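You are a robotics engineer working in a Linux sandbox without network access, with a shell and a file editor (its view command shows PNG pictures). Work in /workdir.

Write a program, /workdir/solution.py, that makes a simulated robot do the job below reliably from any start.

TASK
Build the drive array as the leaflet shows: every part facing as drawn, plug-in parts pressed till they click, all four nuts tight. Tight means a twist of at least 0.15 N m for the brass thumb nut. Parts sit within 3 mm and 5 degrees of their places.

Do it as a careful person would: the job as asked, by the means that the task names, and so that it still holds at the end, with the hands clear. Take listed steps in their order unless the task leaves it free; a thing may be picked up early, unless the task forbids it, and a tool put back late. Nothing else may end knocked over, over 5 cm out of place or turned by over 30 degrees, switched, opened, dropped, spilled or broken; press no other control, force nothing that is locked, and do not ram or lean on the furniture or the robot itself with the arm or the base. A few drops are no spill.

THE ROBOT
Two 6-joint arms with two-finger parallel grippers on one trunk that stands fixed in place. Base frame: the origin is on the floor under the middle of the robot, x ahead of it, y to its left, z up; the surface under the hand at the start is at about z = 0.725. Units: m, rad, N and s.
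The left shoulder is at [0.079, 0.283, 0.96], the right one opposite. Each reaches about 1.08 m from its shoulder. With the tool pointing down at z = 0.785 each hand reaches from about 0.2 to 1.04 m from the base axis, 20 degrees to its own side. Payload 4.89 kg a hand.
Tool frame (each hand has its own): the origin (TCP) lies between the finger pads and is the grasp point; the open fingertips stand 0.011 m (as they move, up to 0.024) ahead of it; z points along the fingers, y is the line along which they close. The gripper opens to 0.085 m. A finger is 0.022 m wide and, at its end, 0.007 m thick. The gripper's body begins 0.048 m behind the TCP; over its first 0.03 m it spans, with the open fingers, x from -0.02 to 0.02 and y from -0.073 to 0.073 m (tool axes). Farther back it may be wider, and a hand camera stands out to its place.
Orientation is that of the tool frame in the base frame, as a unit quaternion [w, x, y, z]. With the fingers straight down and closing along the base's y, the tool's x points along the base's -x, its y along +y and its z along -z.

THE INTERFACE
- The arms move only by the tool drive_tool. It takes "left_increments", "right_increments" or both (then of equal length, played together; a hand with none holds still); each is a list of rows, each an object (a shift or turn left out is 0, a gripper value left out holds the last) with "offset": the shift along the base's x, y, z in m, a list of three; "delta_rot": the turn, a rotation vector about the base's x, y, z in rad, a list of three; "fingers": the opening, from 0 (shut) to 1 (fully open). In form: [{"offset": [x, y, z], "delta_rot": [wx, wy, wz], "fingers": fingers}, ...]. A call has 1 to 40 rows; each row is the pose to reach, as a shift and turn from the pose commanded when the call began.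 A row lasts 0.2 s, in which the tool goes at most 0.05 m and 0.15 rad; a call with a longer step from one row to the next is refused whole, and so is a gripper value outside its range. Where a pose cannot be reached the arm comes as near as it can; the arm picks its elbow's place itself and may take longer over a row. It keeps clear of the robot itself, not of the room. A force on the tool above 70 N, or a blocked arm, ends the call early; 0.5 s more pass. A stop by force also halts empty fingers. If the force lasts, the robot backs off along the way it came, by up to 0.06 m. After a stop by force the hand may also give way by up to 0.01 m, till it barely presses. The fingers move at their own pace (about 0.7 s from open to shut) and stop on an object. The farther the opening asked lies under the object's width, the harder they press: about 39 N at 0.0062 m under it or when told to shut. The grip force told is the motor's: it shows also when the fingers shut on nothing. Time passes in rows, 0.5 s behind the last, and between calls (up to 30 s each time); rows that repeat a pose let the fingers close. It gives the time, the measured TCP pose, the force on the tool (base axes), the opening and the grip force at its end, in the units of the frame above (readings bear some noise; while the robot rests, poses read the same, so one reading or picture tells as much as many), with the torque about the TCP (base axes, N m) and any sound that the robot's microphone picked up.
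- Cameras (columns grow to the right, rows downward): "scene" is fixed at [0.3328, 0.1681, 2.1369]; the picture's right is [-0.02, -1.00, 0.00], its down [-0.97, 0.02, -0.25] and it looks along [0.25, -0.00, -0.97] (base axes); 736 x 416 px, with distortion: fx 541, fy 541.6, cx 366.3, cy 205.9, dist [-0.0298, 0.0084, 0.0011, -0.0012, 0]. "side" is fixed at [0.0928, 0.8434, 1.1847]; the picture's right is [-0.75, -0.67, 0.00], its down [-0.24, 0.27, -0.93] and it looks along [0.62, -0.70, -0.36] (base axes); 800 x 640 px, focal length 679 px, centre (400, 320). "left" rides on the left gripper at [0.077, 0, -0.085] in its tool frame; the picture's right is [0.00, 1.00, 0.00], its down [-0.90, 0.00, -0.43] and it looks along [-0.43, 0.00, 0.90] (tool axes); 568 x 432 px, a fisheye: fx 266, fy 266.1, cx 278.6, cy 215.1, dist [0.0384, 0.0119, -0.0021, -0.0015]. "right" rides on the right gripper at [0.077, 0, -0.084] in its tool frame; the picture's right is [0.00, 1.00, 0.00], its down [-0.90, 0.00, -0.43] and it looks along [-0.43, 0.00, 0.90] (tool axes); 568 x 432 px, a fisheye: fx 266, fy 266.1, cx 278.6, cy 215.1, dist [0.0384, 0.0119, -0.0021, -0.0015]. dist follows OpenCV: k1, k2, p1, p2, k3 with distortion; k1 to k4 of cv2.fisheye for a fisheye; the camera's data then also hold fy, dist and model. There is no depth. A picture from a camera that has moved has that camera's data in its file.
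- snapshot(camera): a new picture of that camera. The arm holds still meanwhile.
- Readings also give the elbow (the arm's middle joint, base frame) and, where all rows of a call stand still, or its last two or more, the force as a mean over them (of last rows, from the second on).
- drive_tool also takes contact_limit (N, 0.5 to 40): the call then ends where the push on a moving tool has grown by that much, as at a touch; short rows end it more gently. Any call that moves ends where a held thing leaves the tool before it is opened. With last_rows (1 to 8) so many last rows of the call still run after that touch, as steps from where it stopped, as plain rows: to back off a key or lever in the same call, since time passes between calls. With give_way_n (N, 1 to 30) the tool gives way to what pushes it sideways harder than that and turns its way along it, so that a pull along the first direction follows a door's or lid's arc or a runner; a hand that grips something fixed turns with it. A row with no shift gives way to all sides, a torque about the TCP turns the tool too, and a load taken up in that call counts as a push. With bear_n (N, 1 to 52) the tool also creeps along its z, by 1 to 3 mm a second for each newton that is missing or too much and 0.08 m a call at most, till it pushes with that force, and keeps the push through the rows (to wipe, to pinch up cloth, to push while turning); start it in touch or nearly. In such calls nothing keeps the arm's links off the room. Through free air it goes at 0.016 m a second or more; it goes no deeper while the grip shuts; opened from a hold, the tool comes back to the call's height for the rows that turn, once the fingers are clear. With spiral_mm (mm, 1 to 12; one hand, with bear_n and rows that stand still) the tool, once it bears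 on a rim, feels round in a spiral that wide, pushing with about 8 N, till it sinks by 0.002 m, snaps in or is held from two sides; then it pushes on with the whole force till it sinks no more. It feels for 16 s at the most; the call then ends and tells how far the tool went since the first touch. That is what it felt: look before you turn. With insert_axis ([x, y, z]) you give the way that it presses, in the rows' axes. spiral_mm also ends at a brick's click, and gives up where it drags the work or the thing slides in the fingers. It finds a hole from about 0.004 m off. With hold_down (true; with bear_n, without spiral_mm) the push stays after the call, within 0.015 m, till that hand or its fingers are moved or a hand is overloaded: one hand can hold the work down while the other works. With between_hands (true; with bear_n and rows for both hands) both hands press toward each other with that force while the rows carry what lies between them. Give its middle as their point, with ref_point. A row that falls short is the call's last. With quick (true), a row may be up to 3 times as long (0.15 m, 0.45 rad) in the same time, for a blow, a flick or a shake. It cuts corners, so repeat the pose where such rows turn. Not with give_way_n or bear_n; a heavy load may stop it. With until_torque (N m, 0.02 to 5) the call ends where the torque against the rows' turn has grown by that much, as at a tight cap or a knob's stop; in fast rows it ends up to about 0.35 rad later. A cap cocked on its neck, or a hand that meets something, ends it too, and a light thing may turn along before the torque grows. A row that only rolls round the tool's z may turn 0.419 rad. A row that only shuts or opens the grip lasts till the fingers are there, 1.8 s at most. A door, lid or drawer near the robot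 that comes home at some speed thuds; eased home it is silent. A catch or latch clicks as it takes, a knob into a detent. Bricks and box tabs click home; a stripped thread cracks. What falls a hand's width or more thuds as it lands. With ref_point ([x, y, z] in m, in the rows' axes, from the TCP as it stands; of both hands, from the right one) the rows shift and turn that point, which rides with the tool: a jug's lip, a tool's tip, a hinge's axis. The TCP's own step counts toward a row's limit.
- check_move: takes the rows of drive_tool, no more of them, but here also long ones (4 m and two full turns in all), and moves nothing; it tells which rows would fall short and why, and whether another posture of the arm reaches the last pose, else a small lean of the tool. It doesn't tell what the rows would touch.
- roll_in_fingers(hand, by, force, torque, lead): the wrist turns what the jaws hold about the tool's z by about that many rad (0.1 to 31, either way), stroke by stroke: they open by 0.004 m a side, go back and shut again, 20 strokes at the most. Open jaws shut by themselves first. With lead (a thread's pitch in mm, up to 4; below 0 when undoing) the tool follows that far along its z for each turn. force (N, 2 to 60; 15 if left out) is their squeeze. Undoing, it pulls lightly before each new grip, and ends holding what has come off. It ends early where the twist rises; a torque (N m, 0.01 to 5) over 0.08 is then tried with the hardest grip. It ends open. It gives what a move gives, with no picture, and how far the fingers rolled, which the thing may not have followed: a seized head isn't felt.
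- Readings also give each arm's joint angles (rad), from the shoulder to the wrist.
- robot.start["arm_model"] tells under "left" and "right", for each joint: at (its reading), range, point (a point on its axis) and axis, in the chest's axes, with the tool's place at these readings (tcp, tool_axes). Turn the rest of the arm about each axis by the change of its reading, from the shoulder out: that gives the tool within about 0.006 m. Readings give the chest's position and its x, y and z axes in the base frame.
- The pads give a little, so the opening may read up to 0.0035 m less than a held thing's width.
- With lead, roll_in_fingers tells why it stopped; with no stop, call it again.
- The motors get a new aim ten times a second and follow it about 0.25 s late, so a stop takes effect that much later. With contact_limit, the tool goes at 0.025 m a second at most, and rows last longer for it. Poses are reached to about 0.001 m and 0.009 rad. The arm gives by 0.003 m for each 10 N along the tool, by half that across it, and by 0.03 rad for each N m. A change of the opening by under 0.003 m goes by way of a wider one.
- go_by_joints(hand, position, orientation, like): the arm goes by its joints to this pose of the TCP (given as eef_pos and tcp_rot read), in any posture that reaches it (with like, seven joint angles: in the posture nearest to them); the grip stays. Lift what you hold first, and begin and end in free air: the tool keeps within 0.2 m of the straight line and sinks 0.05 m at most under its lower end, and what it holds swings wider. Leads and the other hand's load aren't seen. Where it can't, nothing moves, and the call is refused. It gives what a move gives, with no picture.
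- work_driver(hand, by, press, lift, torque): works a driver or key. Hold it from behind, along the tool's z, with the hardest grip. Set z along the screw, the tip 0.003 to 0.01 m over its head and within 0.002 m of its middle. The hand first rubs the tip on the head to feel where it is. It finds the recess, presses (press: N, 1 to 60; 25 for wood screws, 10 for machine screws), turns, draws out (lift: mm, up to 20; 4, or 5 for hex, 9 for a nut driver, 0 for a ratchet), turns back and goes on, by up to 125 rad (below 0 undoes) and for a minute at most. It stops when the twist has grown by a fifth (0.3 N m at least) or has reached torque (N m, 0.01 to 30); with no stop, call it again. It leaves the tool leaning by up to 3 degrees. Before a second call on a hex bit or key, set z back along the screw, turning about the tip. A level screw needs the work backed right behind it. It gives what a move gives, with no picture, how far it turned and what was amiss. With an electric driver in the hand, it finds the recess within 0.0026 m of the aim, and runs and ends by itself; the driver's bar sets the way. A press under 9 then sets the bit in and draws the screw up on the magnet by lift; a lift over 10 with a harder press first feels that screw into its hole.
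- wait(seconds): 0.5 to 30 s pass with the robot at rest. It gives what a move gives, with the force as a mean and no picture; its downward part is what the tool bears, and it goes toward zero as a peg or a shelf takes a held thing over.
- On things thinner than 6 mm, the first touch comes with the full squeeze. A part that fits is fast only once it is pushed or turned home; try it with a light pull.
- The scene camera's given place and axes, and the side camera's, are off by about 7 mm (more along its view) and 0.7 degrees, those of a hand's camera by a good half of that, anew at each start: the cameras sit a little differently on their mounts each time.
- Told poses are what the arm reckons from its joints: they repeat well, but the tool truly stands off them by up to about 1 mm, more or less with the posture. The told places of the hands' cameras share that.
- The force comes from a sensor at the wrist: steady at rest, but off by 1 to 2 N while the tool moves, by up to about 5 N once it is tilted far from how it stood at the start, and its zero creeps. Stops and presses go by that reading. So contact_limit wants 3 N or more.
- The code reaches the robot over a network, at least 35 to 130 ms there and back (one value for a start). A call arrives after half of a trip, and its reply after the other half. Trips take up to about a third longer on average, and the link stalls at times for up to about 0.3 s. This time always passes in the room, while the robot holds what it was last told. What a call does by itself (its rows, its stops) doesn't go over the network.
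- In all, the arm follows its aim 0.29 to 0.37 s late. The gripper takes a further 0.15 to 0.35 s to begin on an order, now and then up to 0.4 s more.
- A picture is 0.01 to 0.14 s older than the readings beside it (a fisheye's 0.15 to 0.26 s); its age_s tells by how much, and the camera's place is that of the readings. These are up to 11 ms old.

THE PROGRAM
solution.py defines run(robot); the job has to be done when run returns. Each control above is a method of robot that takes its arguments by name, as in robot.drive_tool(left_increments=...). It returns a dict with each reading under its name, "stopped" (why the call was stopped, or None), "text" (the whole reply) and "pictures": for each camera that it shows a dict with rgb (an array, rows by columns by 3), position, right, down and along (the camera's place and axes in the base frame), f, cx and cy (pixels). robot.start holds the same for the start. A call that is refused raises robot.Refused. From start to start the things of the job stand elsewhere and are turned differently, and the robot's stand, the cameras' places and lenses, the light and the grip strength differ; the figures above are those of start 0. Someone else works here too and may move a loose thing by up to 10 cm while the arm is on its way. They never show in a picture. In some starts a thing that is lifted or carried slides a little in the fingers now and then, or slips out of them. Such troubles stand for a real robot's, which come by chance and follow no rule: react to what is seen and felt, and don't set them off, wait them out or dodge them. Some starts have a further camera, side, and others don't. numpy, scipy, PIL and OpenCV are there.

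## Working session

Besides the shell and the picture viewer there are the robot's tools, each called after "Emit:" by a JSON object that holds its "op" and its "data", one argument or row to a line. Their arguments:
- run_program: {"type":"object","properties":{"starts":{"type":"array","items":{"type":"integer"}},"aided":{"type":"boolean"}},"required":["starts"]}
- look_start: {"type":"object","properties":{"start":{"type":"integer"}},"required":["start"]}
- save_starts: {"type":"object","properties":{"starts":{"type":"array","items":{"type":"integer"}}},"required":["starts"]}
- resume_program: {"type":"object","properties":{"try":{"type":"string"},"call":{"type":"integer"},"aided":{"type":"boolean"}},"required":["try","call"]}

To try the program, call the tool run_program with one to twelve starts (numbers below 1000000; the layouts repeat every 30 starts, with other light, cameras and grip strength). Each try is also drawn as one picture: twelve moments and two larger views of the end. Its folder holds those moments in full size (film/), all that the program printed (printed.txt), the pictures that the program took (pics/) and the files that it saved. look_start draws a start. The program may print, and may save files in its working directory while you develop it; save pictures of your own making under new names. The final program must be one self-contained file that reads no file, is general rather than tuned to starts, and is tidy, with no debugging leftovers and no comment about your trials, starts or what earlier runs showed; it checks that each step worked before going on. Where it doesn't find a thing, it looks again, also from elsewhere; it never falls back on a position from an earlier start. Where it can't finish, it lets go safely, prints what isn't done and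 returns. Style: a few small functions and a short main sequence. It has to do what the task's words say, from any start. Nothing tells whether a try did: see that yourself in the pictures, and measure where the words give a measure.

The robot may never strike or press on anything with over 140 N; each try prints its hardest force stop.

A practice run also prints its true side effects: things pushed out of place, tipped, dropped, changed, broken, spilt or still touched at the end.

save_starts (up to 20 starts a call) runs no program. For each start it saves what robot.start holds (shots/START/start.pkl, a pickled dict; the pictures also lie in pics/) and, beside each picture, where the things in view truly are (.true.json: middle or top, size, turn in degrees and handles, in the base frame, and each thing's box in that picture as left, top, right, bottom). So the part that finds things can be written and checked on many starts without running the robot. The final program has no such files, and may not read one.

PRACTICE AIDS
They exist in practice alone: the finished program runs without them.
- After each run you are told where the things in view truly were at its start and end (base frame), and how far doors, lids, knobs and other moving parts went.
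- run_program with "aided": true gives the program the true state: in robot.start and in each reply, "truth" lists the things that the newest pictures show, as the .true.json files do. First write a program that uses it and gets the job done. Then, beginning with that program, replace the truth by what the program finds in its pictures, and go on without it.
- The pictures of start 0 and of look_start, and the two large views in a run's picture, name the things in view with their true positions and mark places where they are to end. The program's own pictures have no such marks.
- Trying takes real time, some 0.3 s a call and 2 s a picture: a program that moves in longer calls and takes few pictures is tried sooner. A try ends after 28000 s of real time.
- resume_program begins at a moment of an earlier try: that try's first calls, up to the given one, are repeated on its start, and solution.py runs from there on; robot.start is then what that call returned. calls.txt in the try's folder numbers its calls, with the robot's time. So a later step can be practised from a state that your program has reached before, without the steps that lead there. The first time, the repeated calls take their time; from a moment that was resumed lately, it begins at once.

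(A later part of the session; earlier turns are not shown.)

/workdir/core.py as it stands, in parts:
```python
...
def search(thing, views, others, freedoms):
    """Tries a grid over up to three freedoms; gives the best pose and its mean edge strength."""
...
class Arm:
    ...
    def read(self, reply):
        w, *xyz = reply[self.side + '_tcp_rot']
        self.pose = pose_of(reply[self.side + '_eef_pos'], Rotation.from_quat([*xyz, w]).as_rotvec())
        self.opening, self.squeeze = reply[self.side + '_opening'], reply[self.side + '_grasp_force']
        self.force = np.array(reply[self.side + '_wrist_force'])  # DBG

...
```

```bash
cd /workdir; cat src/f_plan.py; cat dbg.py; cat build.sh ed.py
```

```text
# ---------------------------------------------------------------- planning

# The leaflet's steps in their order: each part, and where its underside ends up in the kit (mm).
SEATS = [('battery', 66.1, 64.1, 24), ('memory module', 64, -5.2, 25.5), ('memory module', 64, -26.2, 25.5),
         ('heat sink', 66.1, 28, 26.3), ('boot stick', 64, -69.6, 24), ('controller card', 64, -47.3, 26),
         ('fan', -65, 50, 24), ('fan', 3, 50, 24), ('dust filter', -38.2, -66.1, 24),
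         *[('drive', x, -12, 28) for x in (-82, -54, -26, 2)], ('top plate', 0, 0, 136),
         *[('nut', x, y, 139) for x, y in POSTS]]

# How far above its seat a part first meets the kit (mm), and the parts that click home.
MOUTHS = {'battery': 9, 'memory module': 17, 'heat sink': 6, 'boot stick': 12, 'controller card': 25,
          'fan': 28, 'dust filter': 28, 'drive': 39, 'top plate': 13, 'nut': 10}
CLICKING = ('battery', 'memory module', 'heat sink', 'boot stick', 'controller card', 'drive')

# How a thing may be gripped: the turn of the fingers (degrees from closing along its y), the
# width there, the height of the fingertips, the places along it, and how far aside (mm).
GRIPS = {
    'battery': [(0, 18, 11, (0, -8, 8), 0)],
    'memory module': [(0, 4, 21, (0, -10, 10), 0), (90, 68, 20, (0,), 0)],
    'heat sink': [(90, 40, 12, (0, -6, 6), 0), (0, 40, 12, (0, -6, 6), 0)],
    'boot stick': [(0, 8, 27, (0,), 0), (90, 17, 27, (0,), 0)],
    'controller card': [(0, 1.6, 42, (20,), 0)],
    'fan': [(0, 15, 44, (0, -10, 10), 0), (90, 60, 42, (0,), 0), (20, 24, 44, (0,), 0), (-20, 24, 44, (0,), 0)],
    'dust filter': [(0, 6, 41, (0, -18, 18, -30, 30), 0)],
    'drive': [(90, 9.5, 78, (0,), 0)],
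    'top plate': [(0, 14, 14, (0,), 0)],
    'nut': [(turn, 22, 4, (0,), 0) for turn in range(0, 180, 30)],
    'base': [(0, 9, 52, (-12, -40), -46.3)],
    'tray': [(90, 27, 12, (22,), 0), (0, 21, 12, (71, -71), 22), (0, 11, 11, (42,), -20)],
}
TILTS = (0, 0.2, -0.2, 0.4, -0.4, 0.6, -0.6, 0.8, -0.8, 1.0, -1.0)

# The slant that counts for a grip which leaves in doubt how the part is turned, and for one that may spin it.
ASKEW, ROUGH = 1.1, 3.0

MEETING = np.array([0.6, 0, 1.0])  # where one hand passes a part to the other

# How far what is too heavy to lift may be slid over the table, and the parts that may be set aside for it.
SLIDES = {'base': 0.16, 'tray': 0.045}
SMALL = ('battery', 'heat sink', 'nut', 'fan')

Grip = dataclasses.make_dataclass('Grip', 'pose width slant cost'.split())
Plan = collections.namedtuple('Plan', 'thing slot arm grip opening goal release cost')


@functools.cache
def grips_from(*ways):
    """The tool's poses in an upright thing's frame, the plainest first; it tilts about the line of closing."""
    grips = []
    for turn, width, height, places, aside in ways:
        for along, tilt, flip in itertools.product(places, TILTS, (0, np.pi)):
            tips = pointing_down(np.array([along, aside, max(height, 3 + 11 * abs(np.sin(tilt)))]) * MM, flip)
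            pose = tips @ pose_of(turn=tilt * Y) @ pose_of(-fingertip(width * MM) * Z)
            slant = abs(tilt) + (ASKEW if turn % 30 else 0)
            cost = slant + abs(along - places[0]) / 80 + (width / 74) ** 2
            grips.append(Grip(pose_of(turn=np.radians(turn) * Z) @ pose, width * MM, slant, cost))
    return sorted(grips, key=lambda grip: grip.cost)


@functools.cache
def loose_grips(kind, up):
    """Grips for a fallen part, by the way up in its frame: across its axes, or roughly, across any level line."""
    part, grips = Thing(kind, pose_of(turn=swing_between(unit(np.array(up)), Z))), []
    edges = part.pose[:3, :3].T * part.model.size[:, None]
    lines = [(axis, ASKEW, (0, 0.28, -0.28, 0.42, -0.42)) for axis in unit(edges) if abs(axis[2]) < 0.85]
    lines += [(np.cos(yaw) * X + np.sin(yaw) * Y, ROUGH, (0,)) for yaw in np.arange(8) * np.pi / 8]
    for (line, doubt, shares), flip in itertools.product(lines, (1, -1)):
        width, span = round(abs(edges @ line).sum(), 4), edges[length(np.cross(edges, line), axis=1).argmax()]
        down, steepest = unit(line * line[2] - Z), np.eye(4)
        steepest[:3, :3] = np.column_stack([flip * np.cross(line, down), flip * line, down])
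        for share, tilt in itertools.product(shares, TILTS) if width < 0.074 else ():
            pad = shifted(steepest, part.middle + share * span) @ pose_of(turn=tilt * Y)
            sunk = cast(carry(pad, -0.2 * Z), pad[None, :3, 2], [part])[0][0] - 0.2
            pose = pad @ pose_of((0.005 * np.sign(tilt), 0, min(0.006, sunk + 0.018) - fingertip(width)))
            under = lowest([part]) + 1.3 * MM - lowest([Thing('hand', pose, shape=gripper(width))])
            pose, slant = shifted(pose, max(under, 0) * Z), doubt + np.arccos(-pose[2, 2])
            if gap(Thing('hand', pose, shape=gripper(width + 0.007)), [part]) > 0:
                grips.append(Grip(inverse(part.pose) @ pose, width, slant, slant + abs(share) + (width / 0.074) ** 2))
    return sorted(grips, key=lambda grip: grip.cost)


def grips_of(part):
    loose = loose_grips(part.kind, tuple(part.pose[2, :3].round(2))) if part.fallen or not upright(part) else []
    return grips_from(*GRIPS.get(part.kind, ())) + loose


def twins(thing):
    """The poses in which a part lies just as it does."""
    count = SYMMETRY.get(thing.kind, 1)
    return [thing.pose @ pose_of(turn=2 * np.pi * k / count * Z) for k in range(count)]


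def upright(thing):
    return thing.pose[2, 2] > np.cos(0.07)


def apart_from(things, thing, slot):
    """The things, without a thing or without the part in one of its slots."""
    rest = [Thing(thing.kind, thing.pose, tuple(one for one in thing.load if one != slot))] if slot else []
    return [other for other in things if other is not thing] + rest


def keeps_off(pieces, obstacles, margin):
    return all(gap(piece, obstacles, margin) >= margin for piece in pieces)


def room_for(arm, part, grip, obstacles, rise=0.025):
    """How wide the fingers can open around a grip, and what its tightness costs; None if it won't do.

    The hand has to be able to rise straight up from there, by so much.
    """
    pose = part.pose @ grip.pose
    if not (pose[2, 2] < -0.5 and arm.reaches(pose) and arm.reaches(shifted(pose, rise * Z))):
        return None
    if lowest(arm.body(pose, grip.width)[:4]) < TABLE + MM / 2:
        return None
    drawn_in = (part.at(arm.above(pose, up) @ inverse(grip.pose)) for up in np.arange(0.03, 0.16, 0.02)
                if arm.slack(shifted(pose, up * Z)) < 0.004)
    if part.kind in SLIDES:
        obstacles = [*obstacles, part]
    elif not keeps_off(drawn_in, obstacles, 0.004):
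        return None
    way, room = [arm.above(pose, up) for up in (0, 0.02, 0.045, 0.08)], None
    for spare, margin, cost in ((0.007, 0.001, 0.3), (0.011, 0.0025, 0.15), (0.018, 0.005, 0)):
        opening = min(grip.width + spare, WIDE_OPEN)
        if not keeps_off((piece for one in way for piece in arm.body(one, opening)[3::-1]), obstacles, margin):
            break
        room = opening, cost
    return room


def plan_move(arms, things, thing, slot, goals, steepest=np.inf, rise=0.025):
    """The best way to bring a part to one of the goals in one grip, or None. The first arm is preferred."""
    part, obstacles, best = thing.part(slot), apart_from(things, thing, slot), None
    for grip, (rank, arm) in itertools.product(grips_of(part), enumerate(arms)):
        cost = grip.cost + 0.25 * rank
        if grip.slant > steepest or best and cost >= best.cost:
            continue
        reached = [goal for goal in goals if (pose := goal @ grip.pose)[2, 2] < -0.5
                   and abs(pose[2, 1]) < 0.2 and arm.reaches(pose)]
        start = reached and room_for(arm, part, grip, obstacles)
        for goal in reached if start else ():
            total = cost + start[1] + 0.02 * abs(arm.roll(goal @ grip.pose))
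            if (not best or total < best.cost) and (end := room_for(arm, part.at(goal), grip, obstacles, rise)):
                if not best or total + end[1] < best.cost:
                    best = Plan(thing, slot, arm, grip, start[0], goal, end[0], total + end[1])
    return best


def plan_fitting(arms, things, thing, slot, seated):
    """A way from an upright part's place straight into its seat. Nuts are turned, so their grip is upright."""
    if upright(thing):
        steepest, rise = 0 if seated.kind == 'nut' else 1, max(MOUTHS[seated.kind] + 3, 25) * MM
        return plan_move(arms, things, thing, slot, twins(seated), steepest, rise)


def plan_passing(arms, things, thing, goals):
    """How one hand can hold up a lying part for the other to bring it to a goal: a plan for each, or None."""
    others, best, least = apart_from(things, thing, None), None, np.inf
    for giver, taker in itertools.permutations(arms, 2):
        takings = [Plan(thing, None, taker, grip, None, goal, room[0], grip.cost + room[1])
                   for grip in grips_from(*GRIPS[thing.kind]) for goal in goals
                   if grip.slant < 0.5 and (room := room_for(taker, thing.at(goal), grip, others))]
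        heading = np.arctan2(*(MEETING - giver.root)[1::-1])
        for grip in grips_of(thing):
            shown = placed(thing, MEETING, pose_of(turn=(heading - np.arctan2(*grip.pose[1::-1, 2])) * Z))
            pose, hopeful = shown.pose @ grip.pose, [one for one in takings if grip.cost + one.cost < least]
            if hopeful and grip.slant < ROUGH and pose[2, 2] < 0.1 and giver.reaches(pose):
                start, hand = room_for(giver, thing, grip, others), giver.body(pose, grip.width + 0.011)
                for taking in hopeful if start else ():
                    room = room_for(taker, shown, taking.grip, hand)
                    if room and (cost := grip.cost + start[1] + taking.cost + 2 * room[1]) < least:
                        giving = Plan(thing, None, giver, grip, start[0], shown.pose, grip.width + 0.011, cost)
                        best, least = (giving, taking._replace(opening=room[0])), cost
    return best


def plan_press(arms, things, seated):
    """An arm, and its pose with the shut fingertips on a seated part; their seam lies across the part."""
    wide, _, high = seated.model.size / MM
    for grip in grips_from(*[(90, 0, high, (0,), aside) for aside in (0, -wide / 7, wide / 7)]):
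        for arm in arms:
            if room_for(arm, seated, grip, things):
                return arm, seated.pose @ grip.pose
    raise Trouble(f'there is no room to press the {seated.kind}')


def able_arms(arms, things, thing, slot=None, steepest=np.inf):
    """The arms that can grip a part at all."""
    part, others = thing.part(slot), apart_from(things, thing, slot)
    grips = [grip for grip in grips_of(part) if grip.slant <= steepest]
    return [arm for arm in arms if any(room_for(arm, part, grip, others) for grip in grips)]


def stands_at(thing, spot, rests):
    return [stood(thing, spot, pose_of(turn=k * np.pi / 4 * Z) @ rest) for rest in rests for k in range(8)]


def plan_aside(arms, things, thing, spots, rests=RESTS[:1], onward=None, steepest=ROUGH - 0.01):
    """A way to put a loose part on a free spot; if asked, so that there is a good plan onward from there."""
    others = apart_from(things, thing, None)
    able = able_arms(arms, things, thing, None, steepest)
    merits = np.array([gap(stood(thing, spot, rests[0]), others, 0.06) - 0.03 * length(spot - thing.middle)
                       + 0.3 * min(0.1, *[arm.slack(pointing_down(spot, 0)) for arm in arms]) for spot in spots])
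    for _ in range(5 if able else 0):
        spot = spots[merits.argmax()]
        merits[length(spots - spot, axis=1) < 0.06] = -np.inf
        stands = [one for one in stands_at(thing, spot, rests) if keeps_off([one], others, 0.015)]
        plans = [plan for one in stands if (plan := onward(one))] if onward else []
        for spare in (0.35, np.inf):
            if onward:
                stands = [plan.thing for plan in plans if plan.cost < min(one.cost for one in plans) + spare]
            if plan := plan_move(able, things, thing, None, [one.pose for one in stands], steepest):
                return plan


def plan_regrip(arms, things, thing, spots, seated):
    """A way to put a loose part down so that it can go to its seat next, or else be stood up next."""
    others = apart_from(things, thing, None)

    def fitting(one):
        return plan_fitting(arms, others, one, None, seated)

    def righting(one):
        goals = [stand.pose for stand in stands_at(one, one.middle, RESTS[:1])]
        return plan_move(arms, others, one, None, goals, ROUGH - 0.01)

    return (plan_aside(arms, things, thing, spots, RESTS[:1], fitting)
            or thing.kind in SMALL and plan_aside(arms, things, thing, spots, RESTS[1:5], righting))


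def sweep_of(thing, goal):
    return [thing.at(shifted(thing.pose, share * (goal - thing.pose)[:3, 3])) for share in (0.25, 0.5, 0.75, 1)]


def in_the_way(thing, goal, other):
    """Whether a thing, slid to a goal, would come too near to another."""
    return not keeps_off(sweep_of(thing, goal), [other], min(0.008, gap(thing, [other]) - MM / 2))


def plan_slide(arms, things, thing, slid_so_far, serves, spots):
    """The least sliding after which a thing serves, or None. Small parts may be in its way."""
    others, limit = apart_from(things, thing, None), SLIDES.get(thing.kind, 0)
    shifts = table_grid((0, 0), limit, 0.01, -TABLE).reshape(-1, 3) @ thing.pose[:3, :3].T
    stocked = [(other, slot) for other in others if other.kind in HOLDS for slot in other.load
               if able_arms(arms, things, other, slot, 0)]
    best, least = None, np.inf
    for shift in sorted(shifts[length(shifts + slid_so_far, axis=1) <= limit], key=length):
        goal = shifted(thing.pose, shift)
        if length(shift) < least and length(spots - goal[:3, 3], axis=1).min() < 0.02:
            blockers = [other for other in others if in_the_way(thing, goal, other)]
            cost = length(shift) + sum(0.02 if one.kind in SMALL else np.inf for one in blockers)
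            rest, there = [other for other in others if other not in blockers], thing.at(goal)
            if cost < least and serves(there) and all(able_arms(arms, [there, *rest], *one, 0) for one in stocked):
                if plan := plan_move(arms, rest, thing, None, [goal]):
                    best, least = plan, cost
    return best


import pickle, time, re, traceback
LOG, SPY, NOTES = {}, [], []
def txt(p): return f"{np.round(p[:3,3]*1000,1)}{np.round(Rotation.from_matrix(p[:3,:3]).as_euler('ZYX',degrees=True),1)}".replace('  ',' ')
class Spy:
    def __init__(s,r): s.r=r; s.start=r.start; s.Refused=r.Refused; s.n=0; s.last=None; s.bench=None; s.truth=None
    def __getattr__(s,k):
        def f(**a):
            s.n+=1; r=getattr(s.r,k)(**a)
            if k=='snapshot':
                b=s.bench; arm=b.arm; s.truth=r.get('truth')
                LOG[s.n]=dict({k:v for k,v in r['pictures'][a['camera']].items() if k!='rgb'},camera=a['camera'],mount=arm.mount,tool=arm.pose,opening=arm.opening,held=arm.held and (arm.held.kind,arm.grip.pose),things=[(t.kind,t.pose,t.load) for t in b.things],truth=r.get('truth'))
            else:
                s.last=r
                if (r['stopped'] and 'as much as was asked' not in r['stopped']) or 'thud' in r['text'] or 'crack' in r['text']: note('!!',k,extra(r))
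            return r
        return f
def extra(r):
    e=' | '.join(l for l in r['text'].split('\n') if not l.startswith(('left','right','chest','time_s')))
    return re.sub(r"stopped in row (\d+) \(\w+ hand\): the force on the tool changed by as much as was asked; the commanded pose now lies on the row's line, as far along as the tool got",r'CONTACT\1',e)
def note(*a):
    def f(x):
        if isinstance(x,Thing): return f"{x.kind} {txt(x.pose)} "+','.join(f'{100*v:.0f}' for v in getattr(x,'parts',()))
        return str(np.round(x,4)) if isinstance(x,np.ndarray) else str(x)
    print(f'#{SPY[0].n if SPY else 0}',*map(f,a),file=NOTES[0] if NOTES else None,flush=True)
def say(arm,label,goal=None):
    if not SPY: return
    r=SPY[0].last
    note(' ',label,'rel '+txt(inverse(goal)@arm.part.pose) if goal is not None else txt(arm.pose),'F',arm.force,'open',round(arm.opening*1000,1),'grip',r[arm.side+'_grasp_force'],extra(r))
NAMES={'backup battery':'battery','copper heat sink':'heat sink','cooling fan':'fan','array drive':'drive','brass thumb nut':'nut'}
def true_of(part):
    if not SPY: return ''
    c=[t for t in SPY[0].truth or [] if NAMES.get(t['name'],t['name'])==part.kind]
    if c:
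        t=min(c,key=lambda t:length(np.array(t['centre'])-part.middle))
        return f"true {np.round((np.array(t['centre'])-part.middle)@part.pose[:3,:3]*1000,1)} {(t['yaw']-np.degrees(yaw_of(part.pose))+90)%180-90:.0f} tilt {t['tilt']}"
    return ''
def in_hand(bench,view,part=None):
    if not SPY: return
    arm=bench.arm; part=part or arm.part; R=arm.pose[:3,:3]; hands=view.hands; view.hands=hands[:1]
    fr=np.array([[*(.004*R[:,0]),0,0,0],[*(.004*R[:,2]),0,0,0],[0,0,0,*(.06*R[:,1])]])
    seen,share=fit(part,[view],bench.things,fr); view.hands=hands
    note('   in hand',txt(inverse(part.pose)@seen.pose),round(share,2),true_of(part))
def seated(bench,seat):
    if not SPY: return
    v=bench.arm.view(); part=bench.base.part(seat)
    seen,share=refine(part,[v],bench.things,any_way(.003,.03))
    note('   seated',txt(inverse(part.pose)@seen.pose),round(share,2),round(agreement(part,[v],bench.things),2),true_of(part))
_run,_Bench=run,Bench
def Bench(robot):
    robot.bench=_Bench(robot); return robot.bench
def run(robot):
    NOTES.append(open('notes.txt','w')); SPY.append(Spy(robot)); t=time.process_time()
    try: _run(SPY[0])
    except Exception: note(traceback.format_exc()); print(traceback.format_exc()[-300:])
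    finally: pickle.dump(LOG,open('log.pkl','wb')); print('cpu',time.process_time()-t)
#!/bin/bash
# build.sh: with logging;  build.sh final: without
cd /workdir; cat src/*.py dbg.py > core.py
if [ "$1" = final ]; then cat src/*.py | grep -v '# DBG$' > solution.py; else cp core.py solution.py; fi
def sub(fn,a,b,n=1):
    s=open(fn).read(); assert s.count(a)>=1,(fn,a); open(fn,'w').write(s.replace(a,b) if n==0 else s.replace(a,b,n))
def cut(fn,a,b,new):
    s=open(fn).read(); i=s.index(a); j=s.index(b,i+1) if b else len(s); open(fn,'w').write(s[:i]+new+s[j:])
```

Emit:
{"op": "resume_program", "data": {
  "try": "015_start180",
  "call": 372
}}

```text
start 180: the program ran to its end; ended at 1298 s after 12 calls; force stops 0; side effects: none; picture: runs/016_start180/film.png
truly, at the start (base frame, m): cooling fan middle [0.64, -0.174, 0.755], turned -168.0 degrees; cooling fan middle [0.996, -0.143, 0.755], turned 102.0 degrees; dust filter middle [0.9, -0.1, 0.761], turned -90.0 degrees; top plate middle [0.785, 0.382, 0.739], turned -6.0 degrees; backup battery middle [0.62, 0.064, 0.735], turned -170.0 degrees; memory module middle [0.784, -0.059, 0.748], turned -90.0 degrees; memory module middle [0.784, -0.141, 0.748], turned -90.0 degrees; copper heat sink middle [0.673, 0.122, 0.737], turned 135.0 degrees; boot stick middle [0.82, -0.142, 0.753], turned -90.0 degrees; controller card middle [0.818, -0.062, 0.76], turned -90.0 degrees; array drive middle [0.695, -0.02, 0.783], turned -92.0 degrees; array drive middle [0.694, -0.048, 0.783], turned -92.0 degrees; array drive middle [0.693, -0.076, 0.783], turned -92.0 degrees; array drive middle [0.692, -0.104, 0.783], turned -92.0 degrees; brass thumb nut middle [0.612, 0.26, 0.732], turned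 173.0 degrees; brass thumb nut middle [0.618, 0.301, 0.732], turned -83.0 degrees
truly, at the end (base frame, m): cooling fan middle [0.845, 0.216, 0.779], turned -89.0 degrees; cooling fan middle [0.845, 0.148, 0.779], turned -90.0 degrees; dust filter middle [0.729, 0.188, 0.777], turned -90.0 degrees; top plate middle [0.795, 0.151, 0.875], turned -89.0 degrees; backup battery middle [0.86, 0.085, 0.759], turned -90.0 degrees; memory module middle [0.77, 0.086, 0.766], turned -90.0 degrees; memory module middle [0.791, 0.086, 0.766], turned -90.0 degrees; copper heat sink middle [0.824, 0.084, 0.763], turned 90.0 degrees; boot stick middle [0.727, 0.086, 0.77], turned -90.0 degrees; controller card middle [0.746, 0.086, 0.778], turned -90.0 degrees; array drive middle [0.783, 0.232, 0.803], turned -90.0 degrees; array drive middle [0.784, 0.204, 0.803], turned -90.0 degrees; array drive middle [0.784, 0.176, 0.803], turned -89.0 degrees; array drive middle [0.784, 0.148, 0.803], turned -90.0 degrees; brass thumb nut middle [0.612, 0.26, 0.732], turned 173.0 degrees; brass thumb nut middle [0.725, 0.044, 0.871], turned -167.0 degrees
start [724.8  43.8 898.5] [-1.7 -2.8 -5. ] [ 0.03 -0.11  0.  ] 0.0216 0.09 stopped in row 7 (left hand): the force on the tool changed by as much as was asked; the commanded pose now lies on the row's line, as far along as the tool got
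press [725.7  44.2 896.3] [-1.9 -3.1  8. ] [-0.08 -0.02  0.01] 0.0203 0.09 
pull [725.6  44.2 896.4] [-1.  -4.2 -1.7] [-0.11 -0.1   0.01] 0.0203 0.09 
press [725.6  44.2 896.3] [-3.1 -2.8  9.8] [-0.11 -0.09  0.  ] 0.0203 0.09 
turn [725.4  43.3 895.9] [-2.5 -2.6  8. ] [-0.22  0.01  0.03] 0.0203 -0.71 
pull [725.4  43.3 895.9] [-1.1 -3.4  0.6] [-0.22 -0.14  0.02] 0.0203 -0.71 
press [725.4  43.3 895.9] [-2.7 -3.   9.7] [-0.12  0.02  0.03] 0.0203 -0.71 
turn [724.9  43.2 895.6] [-4.9 -4.9  7.3] [-0.11 -0.17  0.02] 0.0203 -1.51 
pull [724.9  43.3 895.6] [-3.1 -2.5 -1.7] [-0.06 -0.14  0.02] 0.0203 -1.51 stopped in row 5 (left hand): the force on the tool changed by as much as was asked; the commanded pose now lies on the row's line, as far along as the tool got
press [724.9  43.2 895.6] [-3.5 -5.3  3.9] [-0.18 -0.07  0.02] 0.0203 -1.51 
roll [725.2  43.9 893.7] [-0.6  0.4 -0.9] [-0.03 -0.07  0.01] 0.0317 -2.55 fingers rolled: 16.755 | strokes: 6
roll [725.3  43.8 892.5] [-1.   0.  -0.7] [ 0.02 -0.12  0.  ] 0.0317 -2.71 fingers rolled: 15.882 | strokes: 6
roll [725.   43.8 892.4] [-1.3  0.2 -0.8] [-0.01 -0.17  0.  ] 0.0317 0.14 fingers rolled: 4.206 | strokes: 4 | stopped: the twist at the wrist rose to the torque asked for
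```

```bash
cd /workdir; ls -la --time-style=full-iso runs/016_start180 | head -20; nproc; uptime
```

```text
total 1444
drwxr-xr-x  3 agent agent    4096 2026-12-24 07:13:41.035604360 +0000 .
drwxr-xr-x 87 agent agent    4096 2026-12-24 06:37:08.807524236 +0000 ..
-rw-r--r--  1 agent agent    8523 1970-01-01 00:00:00.000000000 +0000 calls.txt
drwxr-xr-x  2 agent agent    4096 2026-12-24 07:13:41.027604360 +0000 film
-rw-r--r--  1 agent agent 1443385 1970-01-01 00:00:00.000000000 +0000 film.png
-rw-r--r--  1 agent agent    1475 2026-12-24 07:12:42.994337972 +0000 printed.txt
-rw-r--r--  1 agent agent    1023 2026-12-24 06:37:08.813506009 +0000 solution.py
2
 07:14:13 up 15:50,  0 users,  load average: 0.00, 0.00, 0.02
```

```bash
cd /workdir; cat nn.sh; cat sp.py; grep -n -A14 "===== ('dust" runs/015_start183/notes.txt | cut -c1-260 | head -40; grep -n -A14 "===== ('contr" runs/015_start184/notes.txt | cut -c1-300 | head -20
```

```text
#!/bin/bash
# nn.sh run from to : compact notes
awk -v a=$2 -v b=$3 '{n=substr($1,2)+0} n>=a && n<=b' runs/*$1/notes.txt | sed -E 's/; the commanded pose.*//; s/the (left|right) tool went since the first touch/went/; s/stopped in row [0-9]+ \((left|right) hand\)//; s/it sank and bears again, or is held from two sides/SANK/; s/(\.[0-9]{3})[0-9]+/\1/g; s/ +/ /g; s/\[ /[/g' | grep -v '!! drive_tool went' | cut -c1-${4:-150}
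import re,glob,numpy as np,collections
def num(s): return np.array(re.sub(r'(?<!e)-',' -',s).split(),float)
D=collections.defaultdict(list); P=collections.defaultdict(list)
for f in sorted(glob.glob('runs/01[1245]_*/notes.txt')):
    kind=None; L=open(f).read().split('\n')
    for i,l in enumerate(L):
        if m:=re.search(r"===== \('([\w ]+)'",l): kind=m[1]
        elif re.search(r'#\d+ (relay|clear|pass)',l): kind=None
        elif kind and (m:=re.search(r'^#(\d+) +spiral rel \[([^]]*)\]\[([^]]*)\]',l)):
            t=next(num(re.search(r'rel \[([^]]*)\]',x)[1])[2] for x in L[i::-1] if 'touch rel' in x)
            nxt=next((x for x in L[i+1:] if re.search('poke|seated|Trouble|over rel|rolled',x)),''); k=re.search('poke|seated|Trouble|over rel|rolled|$',nxt)[0]
            if k=='poke': h=num(re.search(r'rel \[([^]]*)\]',nxt)[1])[2]; k=f"p{h:.0f}{'*'*('snap' in nxt)}"
            D[kind].append((np.linalg.norm(num(m[3])[1:]),f"{f[5:8]}:{f[14:17]} t{t:.0f} s{num(m[2])[2]:.0f}{'*'*('snap' in l)} {k}"))
        elif kind and 'poke rel' in l: P[kind].append(round(num(re.search(r'rel \[([^]]*)\]',l)[1])[2]))
for k,v in D.items():
    v.sort(reverse=True); print(k,len(v),'med %.1f'%v[len(v)//2][0],'|',' | '.join(f'{a:.1f} {b}' for a,b in v[:7] if a>1.3), '| pokes',dict(collections.Counter(P[k])))
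133:#237 ===== ('dust filter', -38.2, -66.1, 24) right tilt 0.2 width 0.006 0.024 0.013000000000000001 0.53
134-#239 locate tray [ 840.4 -103.  725. ][-89.9  0.  0. ] 80,83 0.73 by [ 1.9 -1.  0. ][0.2 0. 0. ]
135-#241 locate tray [ 840.5 -102.9 725. ][-89.9  0.  0. ] 81,82 0.74 by [-0.1 0.1 0. ][0.1 0. 0. ]
136-#243   shut [ 900.3 -107.7 798.1][ -89.8  11.5 -180. ] F [-0.5  0.4 -0.3] open 5.9 grip 37.0 
137-#246 locate base [804.9 175.1 725. ][-91.9  0.  0. ] 71,71 0.6 by [0. 0.6 0. ][0.1 0. 0. ]
138-#246    in hand [-2.9 0.  3.3][-0.  1.5 0. ] 0.78 
139-#248 locate base [805. 175.3 725. ][-92.  0.  0.] 65,72 0.5 by [-0.2 0.1 0. ][-0.1 0.  0. ]
140-#248    in hand [-2.4 0.  4.7][0. 1.5 0. ] 0.94 
141-#249   over rel [-0.2 0.1 37.9][-0.2 0.4 -0.2] F [-0.3  0.7 -0.2] open 5.9 grip 37.6 
142-#250   touch rel [-1.3 0.1 25.7][-0.2 0.2 0. ] F [-0.2  0.  -0.2] open 5.9 grip 37.2 CONTACT8
143-#251 !! drive_tool the right tool went since the first touch: [0.0014, -0.0082, -0.015] | stopped in row 3 (right hand): it sank and bears again, or is held from two sides; the commanded pose is now the measured one
144-#251   spiral rel [-2.3 2. 12. ][3.8 8.6 0.7] F [-0.5  0.4  0.2] open 5.9 grip 37.2 the right tool went since the first touch: [0.0014, -0.0082, -0.015] | stopped in row 3 (right hand): it sank and bears again, or is held from two sides; the commanded pose
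145-#257   poke rel [ 0.   0.  14.1] [-0.6  0.4  1.5] 
146-#258 Trouble: the dust filter does not go home
147-#266 guess dust filter [741.7 218.3 749. ][-88.4  0.  0. ] 38,66 0.31348405495430076
--
167:#351 ===== ('dust filter', -38.2, -66.1, 24) left tilt 0.4 width 0.006 0.024 0.013000000000000001 0.96
168-#359 locate dust filter [1067.2 634.9 725. ][-178.  -0.  -0.] 25,30 0.0 by [-9.9 1.6 0. ][ 2.3 -0.  0. ]
169-#375 found dust filter [1137.1 -94.3 725. ][89.8 0. -0. ]  
170-#375 Trouble: the dust filter was not where it had been
171-#384 found dust filter [1136.2 -103.  725. ][-90.  0.  0.]  
172-#392 found dust filter [1129.1 -92.9 729.8][88.4 1.  4.1]  
173-#399 found dust filter [1136.5 -92.4 725. ][89.5 0.  0. ]  
174-#415 found dust filter [1136.8 -90.9 725. ][89.3 0.  0. ]  
175-#423 found dust filter [1136.3 -112.2 725. ][89.5 0.  0. ]  
176-#423 Trouble: the dust filter cannot be brought to its seat
177-#440 found dust filter [1136.8 -105.1 725. ][89.8 0. -0. ]  
178-#448 found dust filter [1136.6 -95.9 725. ][-90.4 -0.  -0. ]  
179-#456 found dust filter [1108.3 -292.8 750.6][-126.4 -24.7  51.3]  
180-#456 relay dust filter [1108.3 -292.8 750.6][-126.4 -24.7  51.3]  [635.2 69.2 781. ][ 45. -90.  0.] right 0.006 0.6
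181-#466 locate dust filter [1112.2 -302.  750.1][-114.7 -24.4  48. ] 0,4 0.0 by [ 4.4 3.4 -8.3][6.7 8.2 2.1]
98:#176 ===== ('controller card', 64, -47.3, 26) right tilt 0.2 width 0.0016 0.0196 0.0126 0.37
99-#178 locate tray [ 558. -702.3 725. ][-134.9  0.   0. ] 74,87 0.69 by [1.7 0.8 0. ][0.3 0. 0. ]
100-#180 locate tray [ 558.3 -701.7 725. ][-134.7  0.   0. ] 61,85 0.53 by [-0.7 -0.1 0. ][0.1 0. 0. ]
101-#182   shut [ 560.5 -671.2 799.1][-134.9 -11.5 -179.9] F [ 0.9 -1.5  1.3] open 1.6 grip 14.7 
102-#185 locate base [ 717.3 -505.8 725. ][-134.9  0.   0. ] 74,64 0.59 by [ 0. -0.3 0. ][-0. 0. 0.]
103-#185    in hand [0.6 0. 0.5][-0.  0.2 0. ] 0.76 
104-#187 locate base [ 717.5 -505.7 725. ][-134.9  0.   0. ] 67,62 0.49 by [-0.2 0.1 0. ][0. 0. 0.]
105-#187    in hand [-0.5 0.  5.9][-0.  4.3 0. ] 0.81 
106-#188   over rel [ 0.2 -0.2 34.9][ 0. -0.1 -0.1] F [ 1.1 -0.5 -0.1] open 1.6 grip 14.8 
107-#189   touch rel [-0.6 1. 15.9][-0.4 0.3 0.4] F [ 0.7 -1.5  1.1] open 1.6 grip 14.3 CONTACT9
108-#190 !! drive_tool the right tool went since the first touch: [-0.0026, -0.0021, -0.0135] | stopped in row 3 (right hand): it sank and bears again, or is held from two sides; the commanded pose is now the measured one
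109-#190   spiral rel [0.2 0.8 1.6][-0.6 3.3 0.5] F [ 0.4 -0.1  1.4] open 1.6 grip 14.5 the right tool went since the first touch: [-0.0026, -0.0021, -0.0135] | stopped in row 3 (right hand): it sank and bears again, or is held from two sides; the commanded pose is now the measured one
110-#194   poke rel [  0.    0.  -11.4] [ 2.8 -1.   2.9] 
111-#196    seated [-0.4 1.  0.3][ 0.2 -0.1 0. ] 0.16 0.38 
112-#196 ===== ('fan', -65, 50, 24) right tilt 0 width 0.015 0.033 0.026 0.21
```

```bash
cd /workdir; grep -h "spiral rel" runs/015_*/notes.txt runs/014_*/notes.txt | wc -l; python - <<'E'
import glob,re
for f in sorted(glob.glob('runs/01[345]_*/notes.txt')):
    kind=None; L=open(f).read().split('\n')
    for i,l in enumerate(L):
        m=re.search(r"===== \('([a-z ]+)'",l)
        if m: kind=m.group(1)
        if 'spiral rel' in l and kind in ('fan','dust filter','top plate','nut'):
            t=re.search(r'rel (\[.*?\]\[.*?\])',L[i-1]); s=re.search(r'rel (\[.*?\]\[.*?\])',l)
            nxt=[x for x in L[i+1:i+4] if 'poke' in x or 'Trouble' in x or 'locate' in x]
            if kind!='nut': print(f[5:17],kind,t and t.group(1),'->',s.group(1),l.split('grip')[1][5:110],'|',nxt[0][:40] if nxt else '')
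E
```

```text
232
014_start157 fan None -> [ 0.1 2.1 -0.1][-0.6 -0.2 0.6]  the left tool went since the first touch: [0.0021, 0.001, -0.0257] | stopped in row 3 (left hand): it sa | #208 locate fan [ 985.5 -131.2 725. ][-7
014_start157 dust filter None -> [ 0.3 0. 11.1][ 0.1 8.8 -0.3]  the right tool went since the first touch: [-0.0009, -0.0098, -0.0157] | stopped in row 3 (right hand):  | #260   poke rel [ 0.   0.  14.7] [0.3 0.
014_start157 dust filter None -> [0.7 0.1 1.3][-0.5 0.2 -0.5]  the left tool went since the first touch: [0.0003, -0.001, 0.0001] | stopped in row 3 (left hand): it sa | #295 locate rack [689.3 -64.1 725. ][-75
014_start158 fan [-0.7 -0.1 23.2][ 0.1 0.2 -0.5] -> [ 0.2 0.9 -0.5][ 1.4 -1.1 1.4]  the left tool went since the first touch: [-0.001, 0.0008, -0.0003] | #198 locate fan [ 731.5 -140.4 725. ][-1
014_start159 dust filter [-0.4 -0.2 22.9][-0.1 0.3 0.4] -> [ 0.5 -0.4 -0.6][-0.2 0.1 1.1]  the right tool went since the first touch: [-0.0013, -0.0007, -0.0003] | #269 locate rack [ 703.8 -147.  725. ][-
014_start160 dust filter None -> [-0.3 0.1 0. ][-0.2 0.2 0.2]  the right tool went since the first touch: [-0.0001, 0.0002, 0.0002] | stopped in row 3 (right hand): it | #285 locate rack [ 669.2 -113.9 725. ][-
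014_start161 fan None -> [-1.2 1.1 0.1][-0.3 -0.4 -0.6]  the left tool went since the first touch: [0.0011, 0.0013, 0.0] | stopped in row 3 (left hand): it sank  | #193 locate fan [961.9 -65.7 725. ][18.7
014_start161 fan [-0.4 0.4 4.9][-0.1 -0.1 0.5] -> [-0.9 1.4 3.4][-0.  0.3 0.5]  the left tool went since the first touch: [0.0009, 0.0, -0.0013] | #226   poke rel [ 0.   0.  -0.5] [ 0.1 -
014_start161 dust filter None -> [-1.7 1.2 2.5][-0. -0.2 0.1]  the right tool went since the first touch: [0.0014, 0.001, 0.0] | stopped in row 3 (right hand): it sank | #273 locate rack [648.7 -35.1 725. ][-10
014_start163 fan [ 1.  0.3 23.6][ 0.3 -0.3 -0.1] -> [ 1.2 -0.4 0.5][ 0.8 2.2 -0.5]  the right tool went since the first touch: [-0.0003, -0.0027, 0.0002] | #235 locate tray [ 848.9 -131.1 725. ][-
014_start165 fan [-0.7 0.1 23.6][ 0.  0.5 -0. ] -> [-0.2 0.3 0.3][ 1.5 -1.8 0.3]  the left tool went since the first touch: [-0.0004, 0.0017, 0.0001] | #195 locate fan [679.2 149.6 725. ][-159
014_start165 top plate None -> [-0.5 0.  0.2][ 0.4 -0.2 -0.1]  the left tool went since the first touch: [-0.0004, 0.0002, -0.0116] | stopped in row 3 (left hand): it  | #311 locate nut [716.4 614.7 725.1][-0. 
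014_start168 fan None -> [-1.3 0.9 0. ][-0.3 -0. -1. ]  the left tool went since the first touch: [0.0017, 0.0006, 0.0001] | stopped in row 3 (left hand): it sa | #206 locate fan [ 766.5 -205.6 725. ][16
014_start168 fan None -> [0.8 0.4 0.1][ 0.4 0.5 -0.2]  the left tool went since the first touch: [0.0005, -0.0012, 0.0004] | stopped in row 3 (left hand): it s | #224 locate tray [839.5 -87. 725. ][-85.
014_start170 dust filter [ 0.4 -0.3 31.1][ 0.4 -0.5 0.1] -> [ 0.4 0.7 27.7][ 0.9 0.3 -0. ]  the left tool went since the first touch: [0.0012, -0.0005, -0.0035] | #268 locate base [815.7 200.9 725. ][-90
014_start170 dust filter [ 0.2 -0.1 27.6][ 0. -0.1 0.1] -> [ 0.9 -1.3 26.1][ 2.5 -0.2 0.3]  the left tool went since the first touch: [-0.0012, -0.0004, -0.0013] | #276 locate base [815.6 201.1 725. ][-89
014_start170 dust filter [ 0.1 0.2 26.5][-0.1 0.1 0.1] -> [ 1.1 -2.6 24.8][ 4. -0.2 0.3]  the left tool went since the first touch: [-0.0025, -0.001, -0.0011] | #282 Trouble: the dust filter does not g
014_start170 dust filter [-0.5 -0.2 24.9][-0.1 0.1 0. ] -> [-1.7 -0.2 19. ][-0.2 4. -0. ]  the left tool went since the first touch: [0.0004, -0.0027, -0.006] | #288 Trouble: the dust filter did not co
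014_start170 top plate None -> [ 0.7 -1. -0.2][-0. -0.2 0.7]  the left tool went since the first touch: [-0.0015, 0.0001, -0.0002] | stopped in row 3 (left hand): it  | #406 locate nut [623. 179.2 725.1][30. 0
014_start172 fan None -> [-2.5 -0.1 0.1][0.2 0.3 0. ]  the right tool went since the first touch: [-0.0006, 0.0006, -0.0237] | stopped in row 3 (right hand): i | #204 locate fan [ 853.6 -304.5 729.8][-1
014_start172 fan None -> [-1.2 -0.2 0. ][ 0.2 -0.3 0.4]  the right tool went since the first touch: [-0.001, 0.0011, 0.0002] | stopped in row 3 (right hand): it  | #237 locate tray [ 839.8 -201.1 725. ][-
014_start174 fan None -> [ 0.7 16. 26.8][-0.1 0.4 6.4]  the left tool went since the first touch: [0.0073, -0.0006, -0.0168] | stopped in row 3 (left hand): it  | #248 locate base [814.5 248. 725. ][-90.
014_start174 fan None -> [ 0.6 15.6 26.7][0.5 0.2 5.7]  the left tool went since the first touch: [0.0075, 0.0001, -0.0174] | stopped in row 3 (left hand): it s | #257 locate base [814.7 248. 725. ][-90.
014_start174 fan None -> [ 0. 15.6 26.8][-0.1 0.5 6.3]  the left tool went since the first touch: [0.0074, -0.0003, -0.0174] | stopped in row 3 (left hand): it  | #264 Trouble: the fan does not go in
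014_start174 fan None -> [-0.1 15.3 26.7][-0.2 0.1 4.6]  the left tool went since the first touch: [0.0091, 0.0004, -0.0181] | stopped in row 3 (left hand): it s | #295 locate base [814.4 247.9 725. ][-90
014_start174 fan None -> [-1.3 15.8 27.1][-0.1 1.7 4.8]  the left tool went since the first touch: [0.0093, -0.0007, -0.0179] | stopped in row 3 (left hand): it  | #304 locate base [815. 247.3 725. ][-90.
014_start174 fan None -> [ 0.5 15.9 26.8][0.3 0.7 5.7]  the left tool went since the first touch: [0.0079, -0.0008, -0.017] | stopped in row 3 (left hand): it s | #311 Trouble: the fan does not go in
014_start174 fan None -> [-0.1 15.9 27.4][0.3 0.8 6. ]  the left tool went since the first touch: [0.0078, -0.0007, -0.0169] | stopped in row 3 (left hand): it  | #342 locate base [814.4 247.6 725. ][-90
014_start174 fan None -> [ 0.2 15.4 26.7][-0.1 0.1 5.9]  the left tool went since the first touch: [0.0077, -0.0003, -0.0177] | stopped in row 3 (left hand): it  | #351 locate base [814.7 247.8 725. ][-90
014_start174 fan None -> [-0.6 15.5 26.7][0.2 0.8 4.6]  the left tool went since the first touch: [0.0089, 0.0, -0.0174] | stopped in row 3 (left hand): it sank | #358 Trouble: the fan does not go in
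014_start174 fan None -> [-0.3 15.9 27.3][0.7 1.2 5.1]  the left tool went since the first touch: [0.0094, -0.0006, -0.0177] | stopped in row 3 (left hand): it  | #389 locate base [814.8 247.7 725. ][-90
014_start174 fan None -> [-0.1 16.2 27. ][-0.1 0.8 6.7]  the left tool went since the first touch: [0.0071, -0.0003, -0.0171] | stopped in row 3 (left hand): it  | #398 locate base [814.3 247.9 725. ][-90
014_start174 fan None -> [-1. 14.8 33.6][0.4 1.1 6. ]  the left tool went since the first touch: [0.0063, -0.0006, -0.017] | stopped in row 3 (left hand): it s | #403 Trouble: the fan does not go in
014_start174 fan None -> [ 1.3 16.3 26.6][-0.5 -0.1 5.8]  the left tool went since the first touch: [0.009, -0.0001, -0.0184] | stopped in row 3 (left hand): it s | #434 locate base [814.7 247.8 725. ][-90
014_start174 fan None -> [ 0.5 15.7 26.6][-0.1 -0.1 5.5]  the left tool went since the first touch: [0.0081, -0.0001, -0.0175] | stopped in row 3 (left hand): it  | #443 locate base [814.7 247.7 725. ][-90
014_start174 fan None -> [-0.5 15.5 26.5][-0.2 0.  5.9]  the left tool went since the first touch: [0.0076, 0.0006, -0.0179] | stopped in row 3 (left hand): it s | #450 Trouble: the fan does not go in
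014_start174 fan None -> [-0.5 16.2 27.1][0.6 1. 5.7]  the left tool went since the first touch: [0.0087, 0.0001, -0.0178] | stopped in row 3 (left hand): it s | #481 locate base [814.5 247.8 725. ][-90
014_start174 fan None -> [-0. 15.9 26.7][-0.2 -0.1 6.5]  the left tool went since the first touch: [0.0072, 0.0001, -0.0178] | stopped in row 3 (left hand): it s | #490 locate base [813.9 248.4 725. ][-90
014_start174 fan None -> [-0.4 16.7 26.6][0.1 0.4 6.8]  the left tool went since the first touch: [0.008, 0.0003, -0.0186] | stopped in row 3 (left hand): it sa | #497 Trouble: the fan does not go in
015_start180 fan [0.3 0.8 5.8][0. 0.1 0.3] -> [-0.  0.4 -0.4][ 0.8 0.4 -0.8]  the left tool went since the first touch: [0.001, -0.0002, -0.0004] | #207 locate fan [ 996. -143.4 725. ][101
015_start183 fan None -> [-0.8 0.6 -0.2][-0.3 -0.1 -0.3]  the right tool went since the first touch: [0.0008, 0.0009, 0.0003] | stopped in row 3 (right hand): it  | #239 locate tray [ 840.4 -103.  725. ][-
015_start183 dust filter None -> [-2.3 2. 12. ][3.8 8.6 0.7]  the right tool went since the first touch: [0.0014, -0.0082, -0.015] | stopped in row 3 (right hand): it | #257   poke rel [ 0.   0.  14.1] [-0.6  
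015_start184 fan [-0.6 0.2 24. ][-0.3 0.4 -0.2] -> [-1.3 -0.5 -0.4][ 0.2 -1.1 -0.1]  the right tool went since the first touch: [0.0008, 0.0015, -0.0004] | #227 locate fan [ 427.5 -797.3 725. ][28
015_start184 fan None -> [-1.6 0.1 0.3][-0.3 -0.4 1.1]  the right tool went since the first touch: [-0.0005, 0.0018, 0.0002] | stopped in row 3 (right hand): it | #245 locate tray [ 557.6 -701.  725. ][-
015_start184 dust filter None -> [0.6 0.2 0.3][ 0.1 0.3 -0.5]  the right tool went since the first touch: [-0.0003, -0.0012, 0.0002] | stopped in row 3 (right hand): i | #262 locate rack [ 445.3 -580.1 725. ][-
015_start185 fan None -> [-1.1 1.6 0.1][-0.3 -0.4 0. ]  the right tool went since the first touch: [0.0008, 0.001, 0.0002] | stopped in row 3 (right hand): it s | #306 locate fan [1040.4 -271.6 725. ][94
015_start185 fan [-0.5 0.2 29.9][ 0.1 -0.1 0.3] -> [-0.4 -0.6 4.7][-0.7 0.1 -0.4]  the right tool went since the first touch: [-0.0001, 0.0014, -0.0008] | #341   poke rel [ 0.   0.  -0.8] [-0.1  
015_start185 dust filter None -> [-0.6 0.3 1.5][-0.7 1.7 -0.5]  the right tool went since the first touch: [0.0002, -0.0014, -0.0014] | stopped in row 3 (right hand): i | #363 locate rack [ 741.6 -154.4 725. ][-
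015_start186 fan None -> [-1.6 1.1 -0.4][ 0.1 -0.  0.1]  the right tool went since the first touch: [0.0008, 0.0006, -0.0236] | stopped in row 3 (right hand): it | #245 locate fan [ 720.3 -286.9 725. ][-1
015_start201 fan None -> [-0.4 0.4 0.2][ 0.2 -0.1 1.7]  the left tool went since the first touch: [-0.0016, 0.0005, 0.0003] | stopped in row 3 (left hand): it s | #206 locate fan [ 933.2 -206.7 725. ][-2
015_start201 fan [ 0.6 -0.3 12.1][ 0.2 -0. -0. ] -> [ 0.3 -2.2 12. ][-0.9 0.1 0. ]  the right tool went since the first touch: [0.0, 0.0019, 0.0] | #233 locate fan [ 639.8 -147.1 725. ][17
015_start201 fan None -> [0.2 0.6 3.6][ 0.2 0.2 -1.1]  the left tool went since the first touch: [0.0016, -0.0003, 0.0002] | stopped in row 3 (left hand): it s | #249   poke rel [ 0.   0.  -0.4] [-0.3  
015_start201 dust filter None -> [ 1.4 0.6 -0.1][-0.3 0.2 0.8]  the right tool went since the first touch: [-0.0005, -0.0007, -0.0236] | stopped in row 3 (right hand):  | #273 locate rack [666.6  2. 725. ][-86.6
015_start203 fan None -> [-0.5 -0.5 0.2][-0.  0.1 1.6]  the left tool went since the first touch: [-0.0021, 0.0, 0.0003] | stopped in row 3 (left hand): it sank | #229 locate tray [842.6 -22.3 725. ][-90
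015_start203 dust filter None -> [-0.3 -1.5 0. ][-0.  0.7 1.2]  the right tool went since the first touch: [-0.002, -0.0009, -0.0001] | stopped in row 3 (right hand): i | #248 locate rack [669.6  1.1 725. ][-98.
015_start205 fan [ 0. -0. 30.3][ 0.1 -0.2 -0. ] -> [-1.3 -0.1 6.2][-1. -0.2 -1.3]  the left tool went since the first touch: [0.0014, 0.0009, -0.0006] | #245   poke rel [ 0.   0.  -0.4] [-0.4  
015_start205 fan [ 0.2 -0.5 16.2][ 0.1 0.1 -0. ] -> [ 3.6 0.4 14. ][ 0.1 -0.1 0.3]  the right tool went since the first touch: [0.0026, 0.0001, -0.0003] | #282 locate fan [ 618.3 -223.9 725. ][0.
015_start206 fan None -> [-1.8 -0.  0. ][-0.1 -0.1 0.2]  the left tool went since the first touch: [-0.0006, 0.0003, -0.0233] | stopped in row 3 (left hand): it  | #292 locate fan [ 615.4 -176.7 725. ][ 0
015_start209 fan None -> [-1.5 -0.1 -0.1][-0.6 0.2 -0.2]  the left tool went since the first touch: [-0.0001, 0.001, -0.0236] | stopped in row 3 (left hand): it s | #217 locate fan [ 873.1 -360.4 725. ][11
```

```bash
cd /workdir; python - <<'E'
import re,glob,numpy as np,collections
def num(s): return np.array(re.sub(r'(?<!e)-',' -',s).split(),float)
D=collections.defaultdict(list)
for f in sorted(glob.glob('runs/01[1245]_*/notes.txt')):
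    kind=None; L=open(f).read().split('\n')
    for i,l in enumerate(L):
        if m:=re.search(r"===== \('([\w ]+)'",l): kind=m[1]
        elif re.search(r'#\d+ (relay|clear|pass|Trouble)',l): kind=None
        elif kind and (m:=re.search(r'^#(\d+) +touch rel \[([^]]*)\]\[([^]]*)\]',l)):
            t=num(m[2])[2]
            s=next((x for x in L[i+1:i+3] if 'spiral rel' in x),None)
            d=f"{t:.0f}{'*'*('snap' in l)}"
            if s:
                m2=re.search(r'rel \[([^]]*)\]\[([^]]*)\]',s); d+=f">{num(m2[1])[2]:.0f}{'*'*('snap' in s)}"
                if abs(num(m2[2])[1])>1.5: d+=f"({num(m2[2])[1]:.1f})"
            D[kind].append((t,d))
for k,v in D.items():
    c=collections.Counter(d for t,d in sorted(v,reverse=True))
    print(k,len(v),' '.join(f"{d}x{n}" if n>1 else d for d,n in c.items()))
E
python sp.py | cut -c1-400
```

```text
battery 40 10>2* 8>2(-2.8) 8>2 8>0* 8>2* 8>-0* 7>2* 7>0*x2 6>0*x9 6>-0*x7 5>-0*x2 5>0* 3>1* 0*x7 -0*x4
memory module 75 12>6x3 12>5 11>4x7 10>4x28 10>2 10>5x3 10>3x2 9>4x13 9>3x6 9>2x2 9>1* 9>3(1.9) 9>5x3 9>1 9>4(-2.5) 8>4x2
heat sink 37 4>-0*x2 3>-0*x3 3>-1* 2>-0* 2* 2>0* 1>-0* 0*x4 -0*x21 -1*x2
boot stick 38 10>4 10>0* 9>-0* 9>3* 8>3*x2 7>4 7>0*x2 7>2* 6>1*x10 6>3 6>2 6>0*x4 6>-0*x3 6>-1* 5>1*x4 5>0*x3 5>-0*
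controller card 38 25>18 20>10 17>8 16>2(3.3) 15>6(1.6) 15>6 15>6(2.1) 14>6x12 14>5 13>6x6 13>2 12>6 12>5(2.2) 12>4x3 12>2x3 11>4x2 11>3
fan 88 52>34 46>27x5 46>27(1.7) 45>27x9 45>26 44>27 30>6 30>5 27>1 25>-0 25>2x2 25>-1 25>1x2 25>0x2 24>0x3 24>-0x5 24>1x2 24>0(2.2) 24>0(-1.8) 23>0x5 23>-0x3 18>-0 13>0 9>1 7>-1 6>0 6>-0 5>0 5>3 4>4 2>1 2 1x5 0x11 -0x12
dust filter 41 31>28 28>5 28>26 26>25 26>12(8.6) 25>11(8.8) 25>2 24>-0 24>0x2 23>0x3 23>-1 22>-1 15>1 3>2(1.7) 1 0x17 -0x6
drive 160 120>116 119>116 116>113 115>112 113>110x2 106>104 106>103 105>102 99>96 98>94 96>93 49>47 47>46x4 47>47 46>46x4 46>45x2 38>4* 38>32 35>0*x3 35>-0* 34>0* 29>18 28>0* 23>-0* 22* 20>0* 19>0* 18>-0* 15>0* 13>-0* 12>0* 10* 8>0* 7*x3 7>0* 6* 5* 3>-0* 3* 1>0*x2 1>-0*x2 0*x89 -0*x16
top plate 32 13>8 12>-0(-2.7) 12>-0 12>0 11>-0x2 6>-1 0x15 -0x10
nut 126 12>4 10>7 9>6x16 9>5x5 9>3x2 9>4 8>6x4 8>5x3 8>3 7>6 7 6x90
battery 29 med 0.2 | 2.8 015:184 t8 s2 p4 | 2.0 011:134 t3 s1* seated | pokes {4: 2, 0: 1}
memory module 115 med 1.1 | 7.2 011:121 t9 s-2* seated | 4.9 011:121 t9 s2 seated | 4.7 011:125 t10 s1* seated | 4.3 011:121 t10 s-2* seated | 3.9 011:148 t10 s1* seated | 3.4 011:123 t9 s-1* seated | 3.4 011:124 t9 s-1* seated | pokes {-1: 12, -2: 1, 0: 38}
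heat sink 9 med 0.2 |  | pokes {}
boot stick 39 med 0.6 | 1.5 015:185 t6 s2 p-0* | 1.4 015:183 t7 s4 p-1* | 1.3 015:186 t6 s3 p-0* | 1.3 011:120 t6 s1* seated | pokes {-1: 1, 0: 2}
controller card 63 med 1.0 | 7.1 011:121 t12 s-19 seated | 5.9 011:139 t15 s2 seated | 5.9 011:121 t12 s-20 seated | 4.9 011:139 t15 s4 seated | 3.8 011:139 t15 s5 seated | 3.7 011:125 t14 s2 seated | 3.3 015:184 t16 s2 p-11 | pokes {-2: 4, -1: 18, 0: 3, -11: 1}
fan 59 med 1.3 | 6.8 014:174 t46 s27 Trouble | 6.7 014:174 t45 s27 over rel | 6.5 014:174 t45 s27 over rel | 6.4 014:174 t45 s27 over rel | 6.3 014:174 t45 s27 Trouble | 6.1 014:174 t52 s34 Trouble | 6.1 014:174 t45 s27 over rel | pokes {0: 3, -1: 1}
drive 54 med 0.3 | 1.8 014:163 t20 s0 over rel | 1.8 014:168 t29 s18 p4 | pokes {4: 1}
top plate 7 med 0.5 | 2.8 011:139 t12 s-0 seated | pokes {}
nut 35 med 0.5 | 1.7 015:185 t9 s6 rolled | pokes {}
dust filter 18 med 0.7 | 8.8 014:157 t25 s11 p15 | 8.6 015:183 t26 s12 p14 | 4.0 014:170 t25 s19 Trouble | 1.8 015:185 t3 s2 seated | 1.4 015:203 t23 s0 seated | pokes {0: 1, 15: 1, 14: 1}
```

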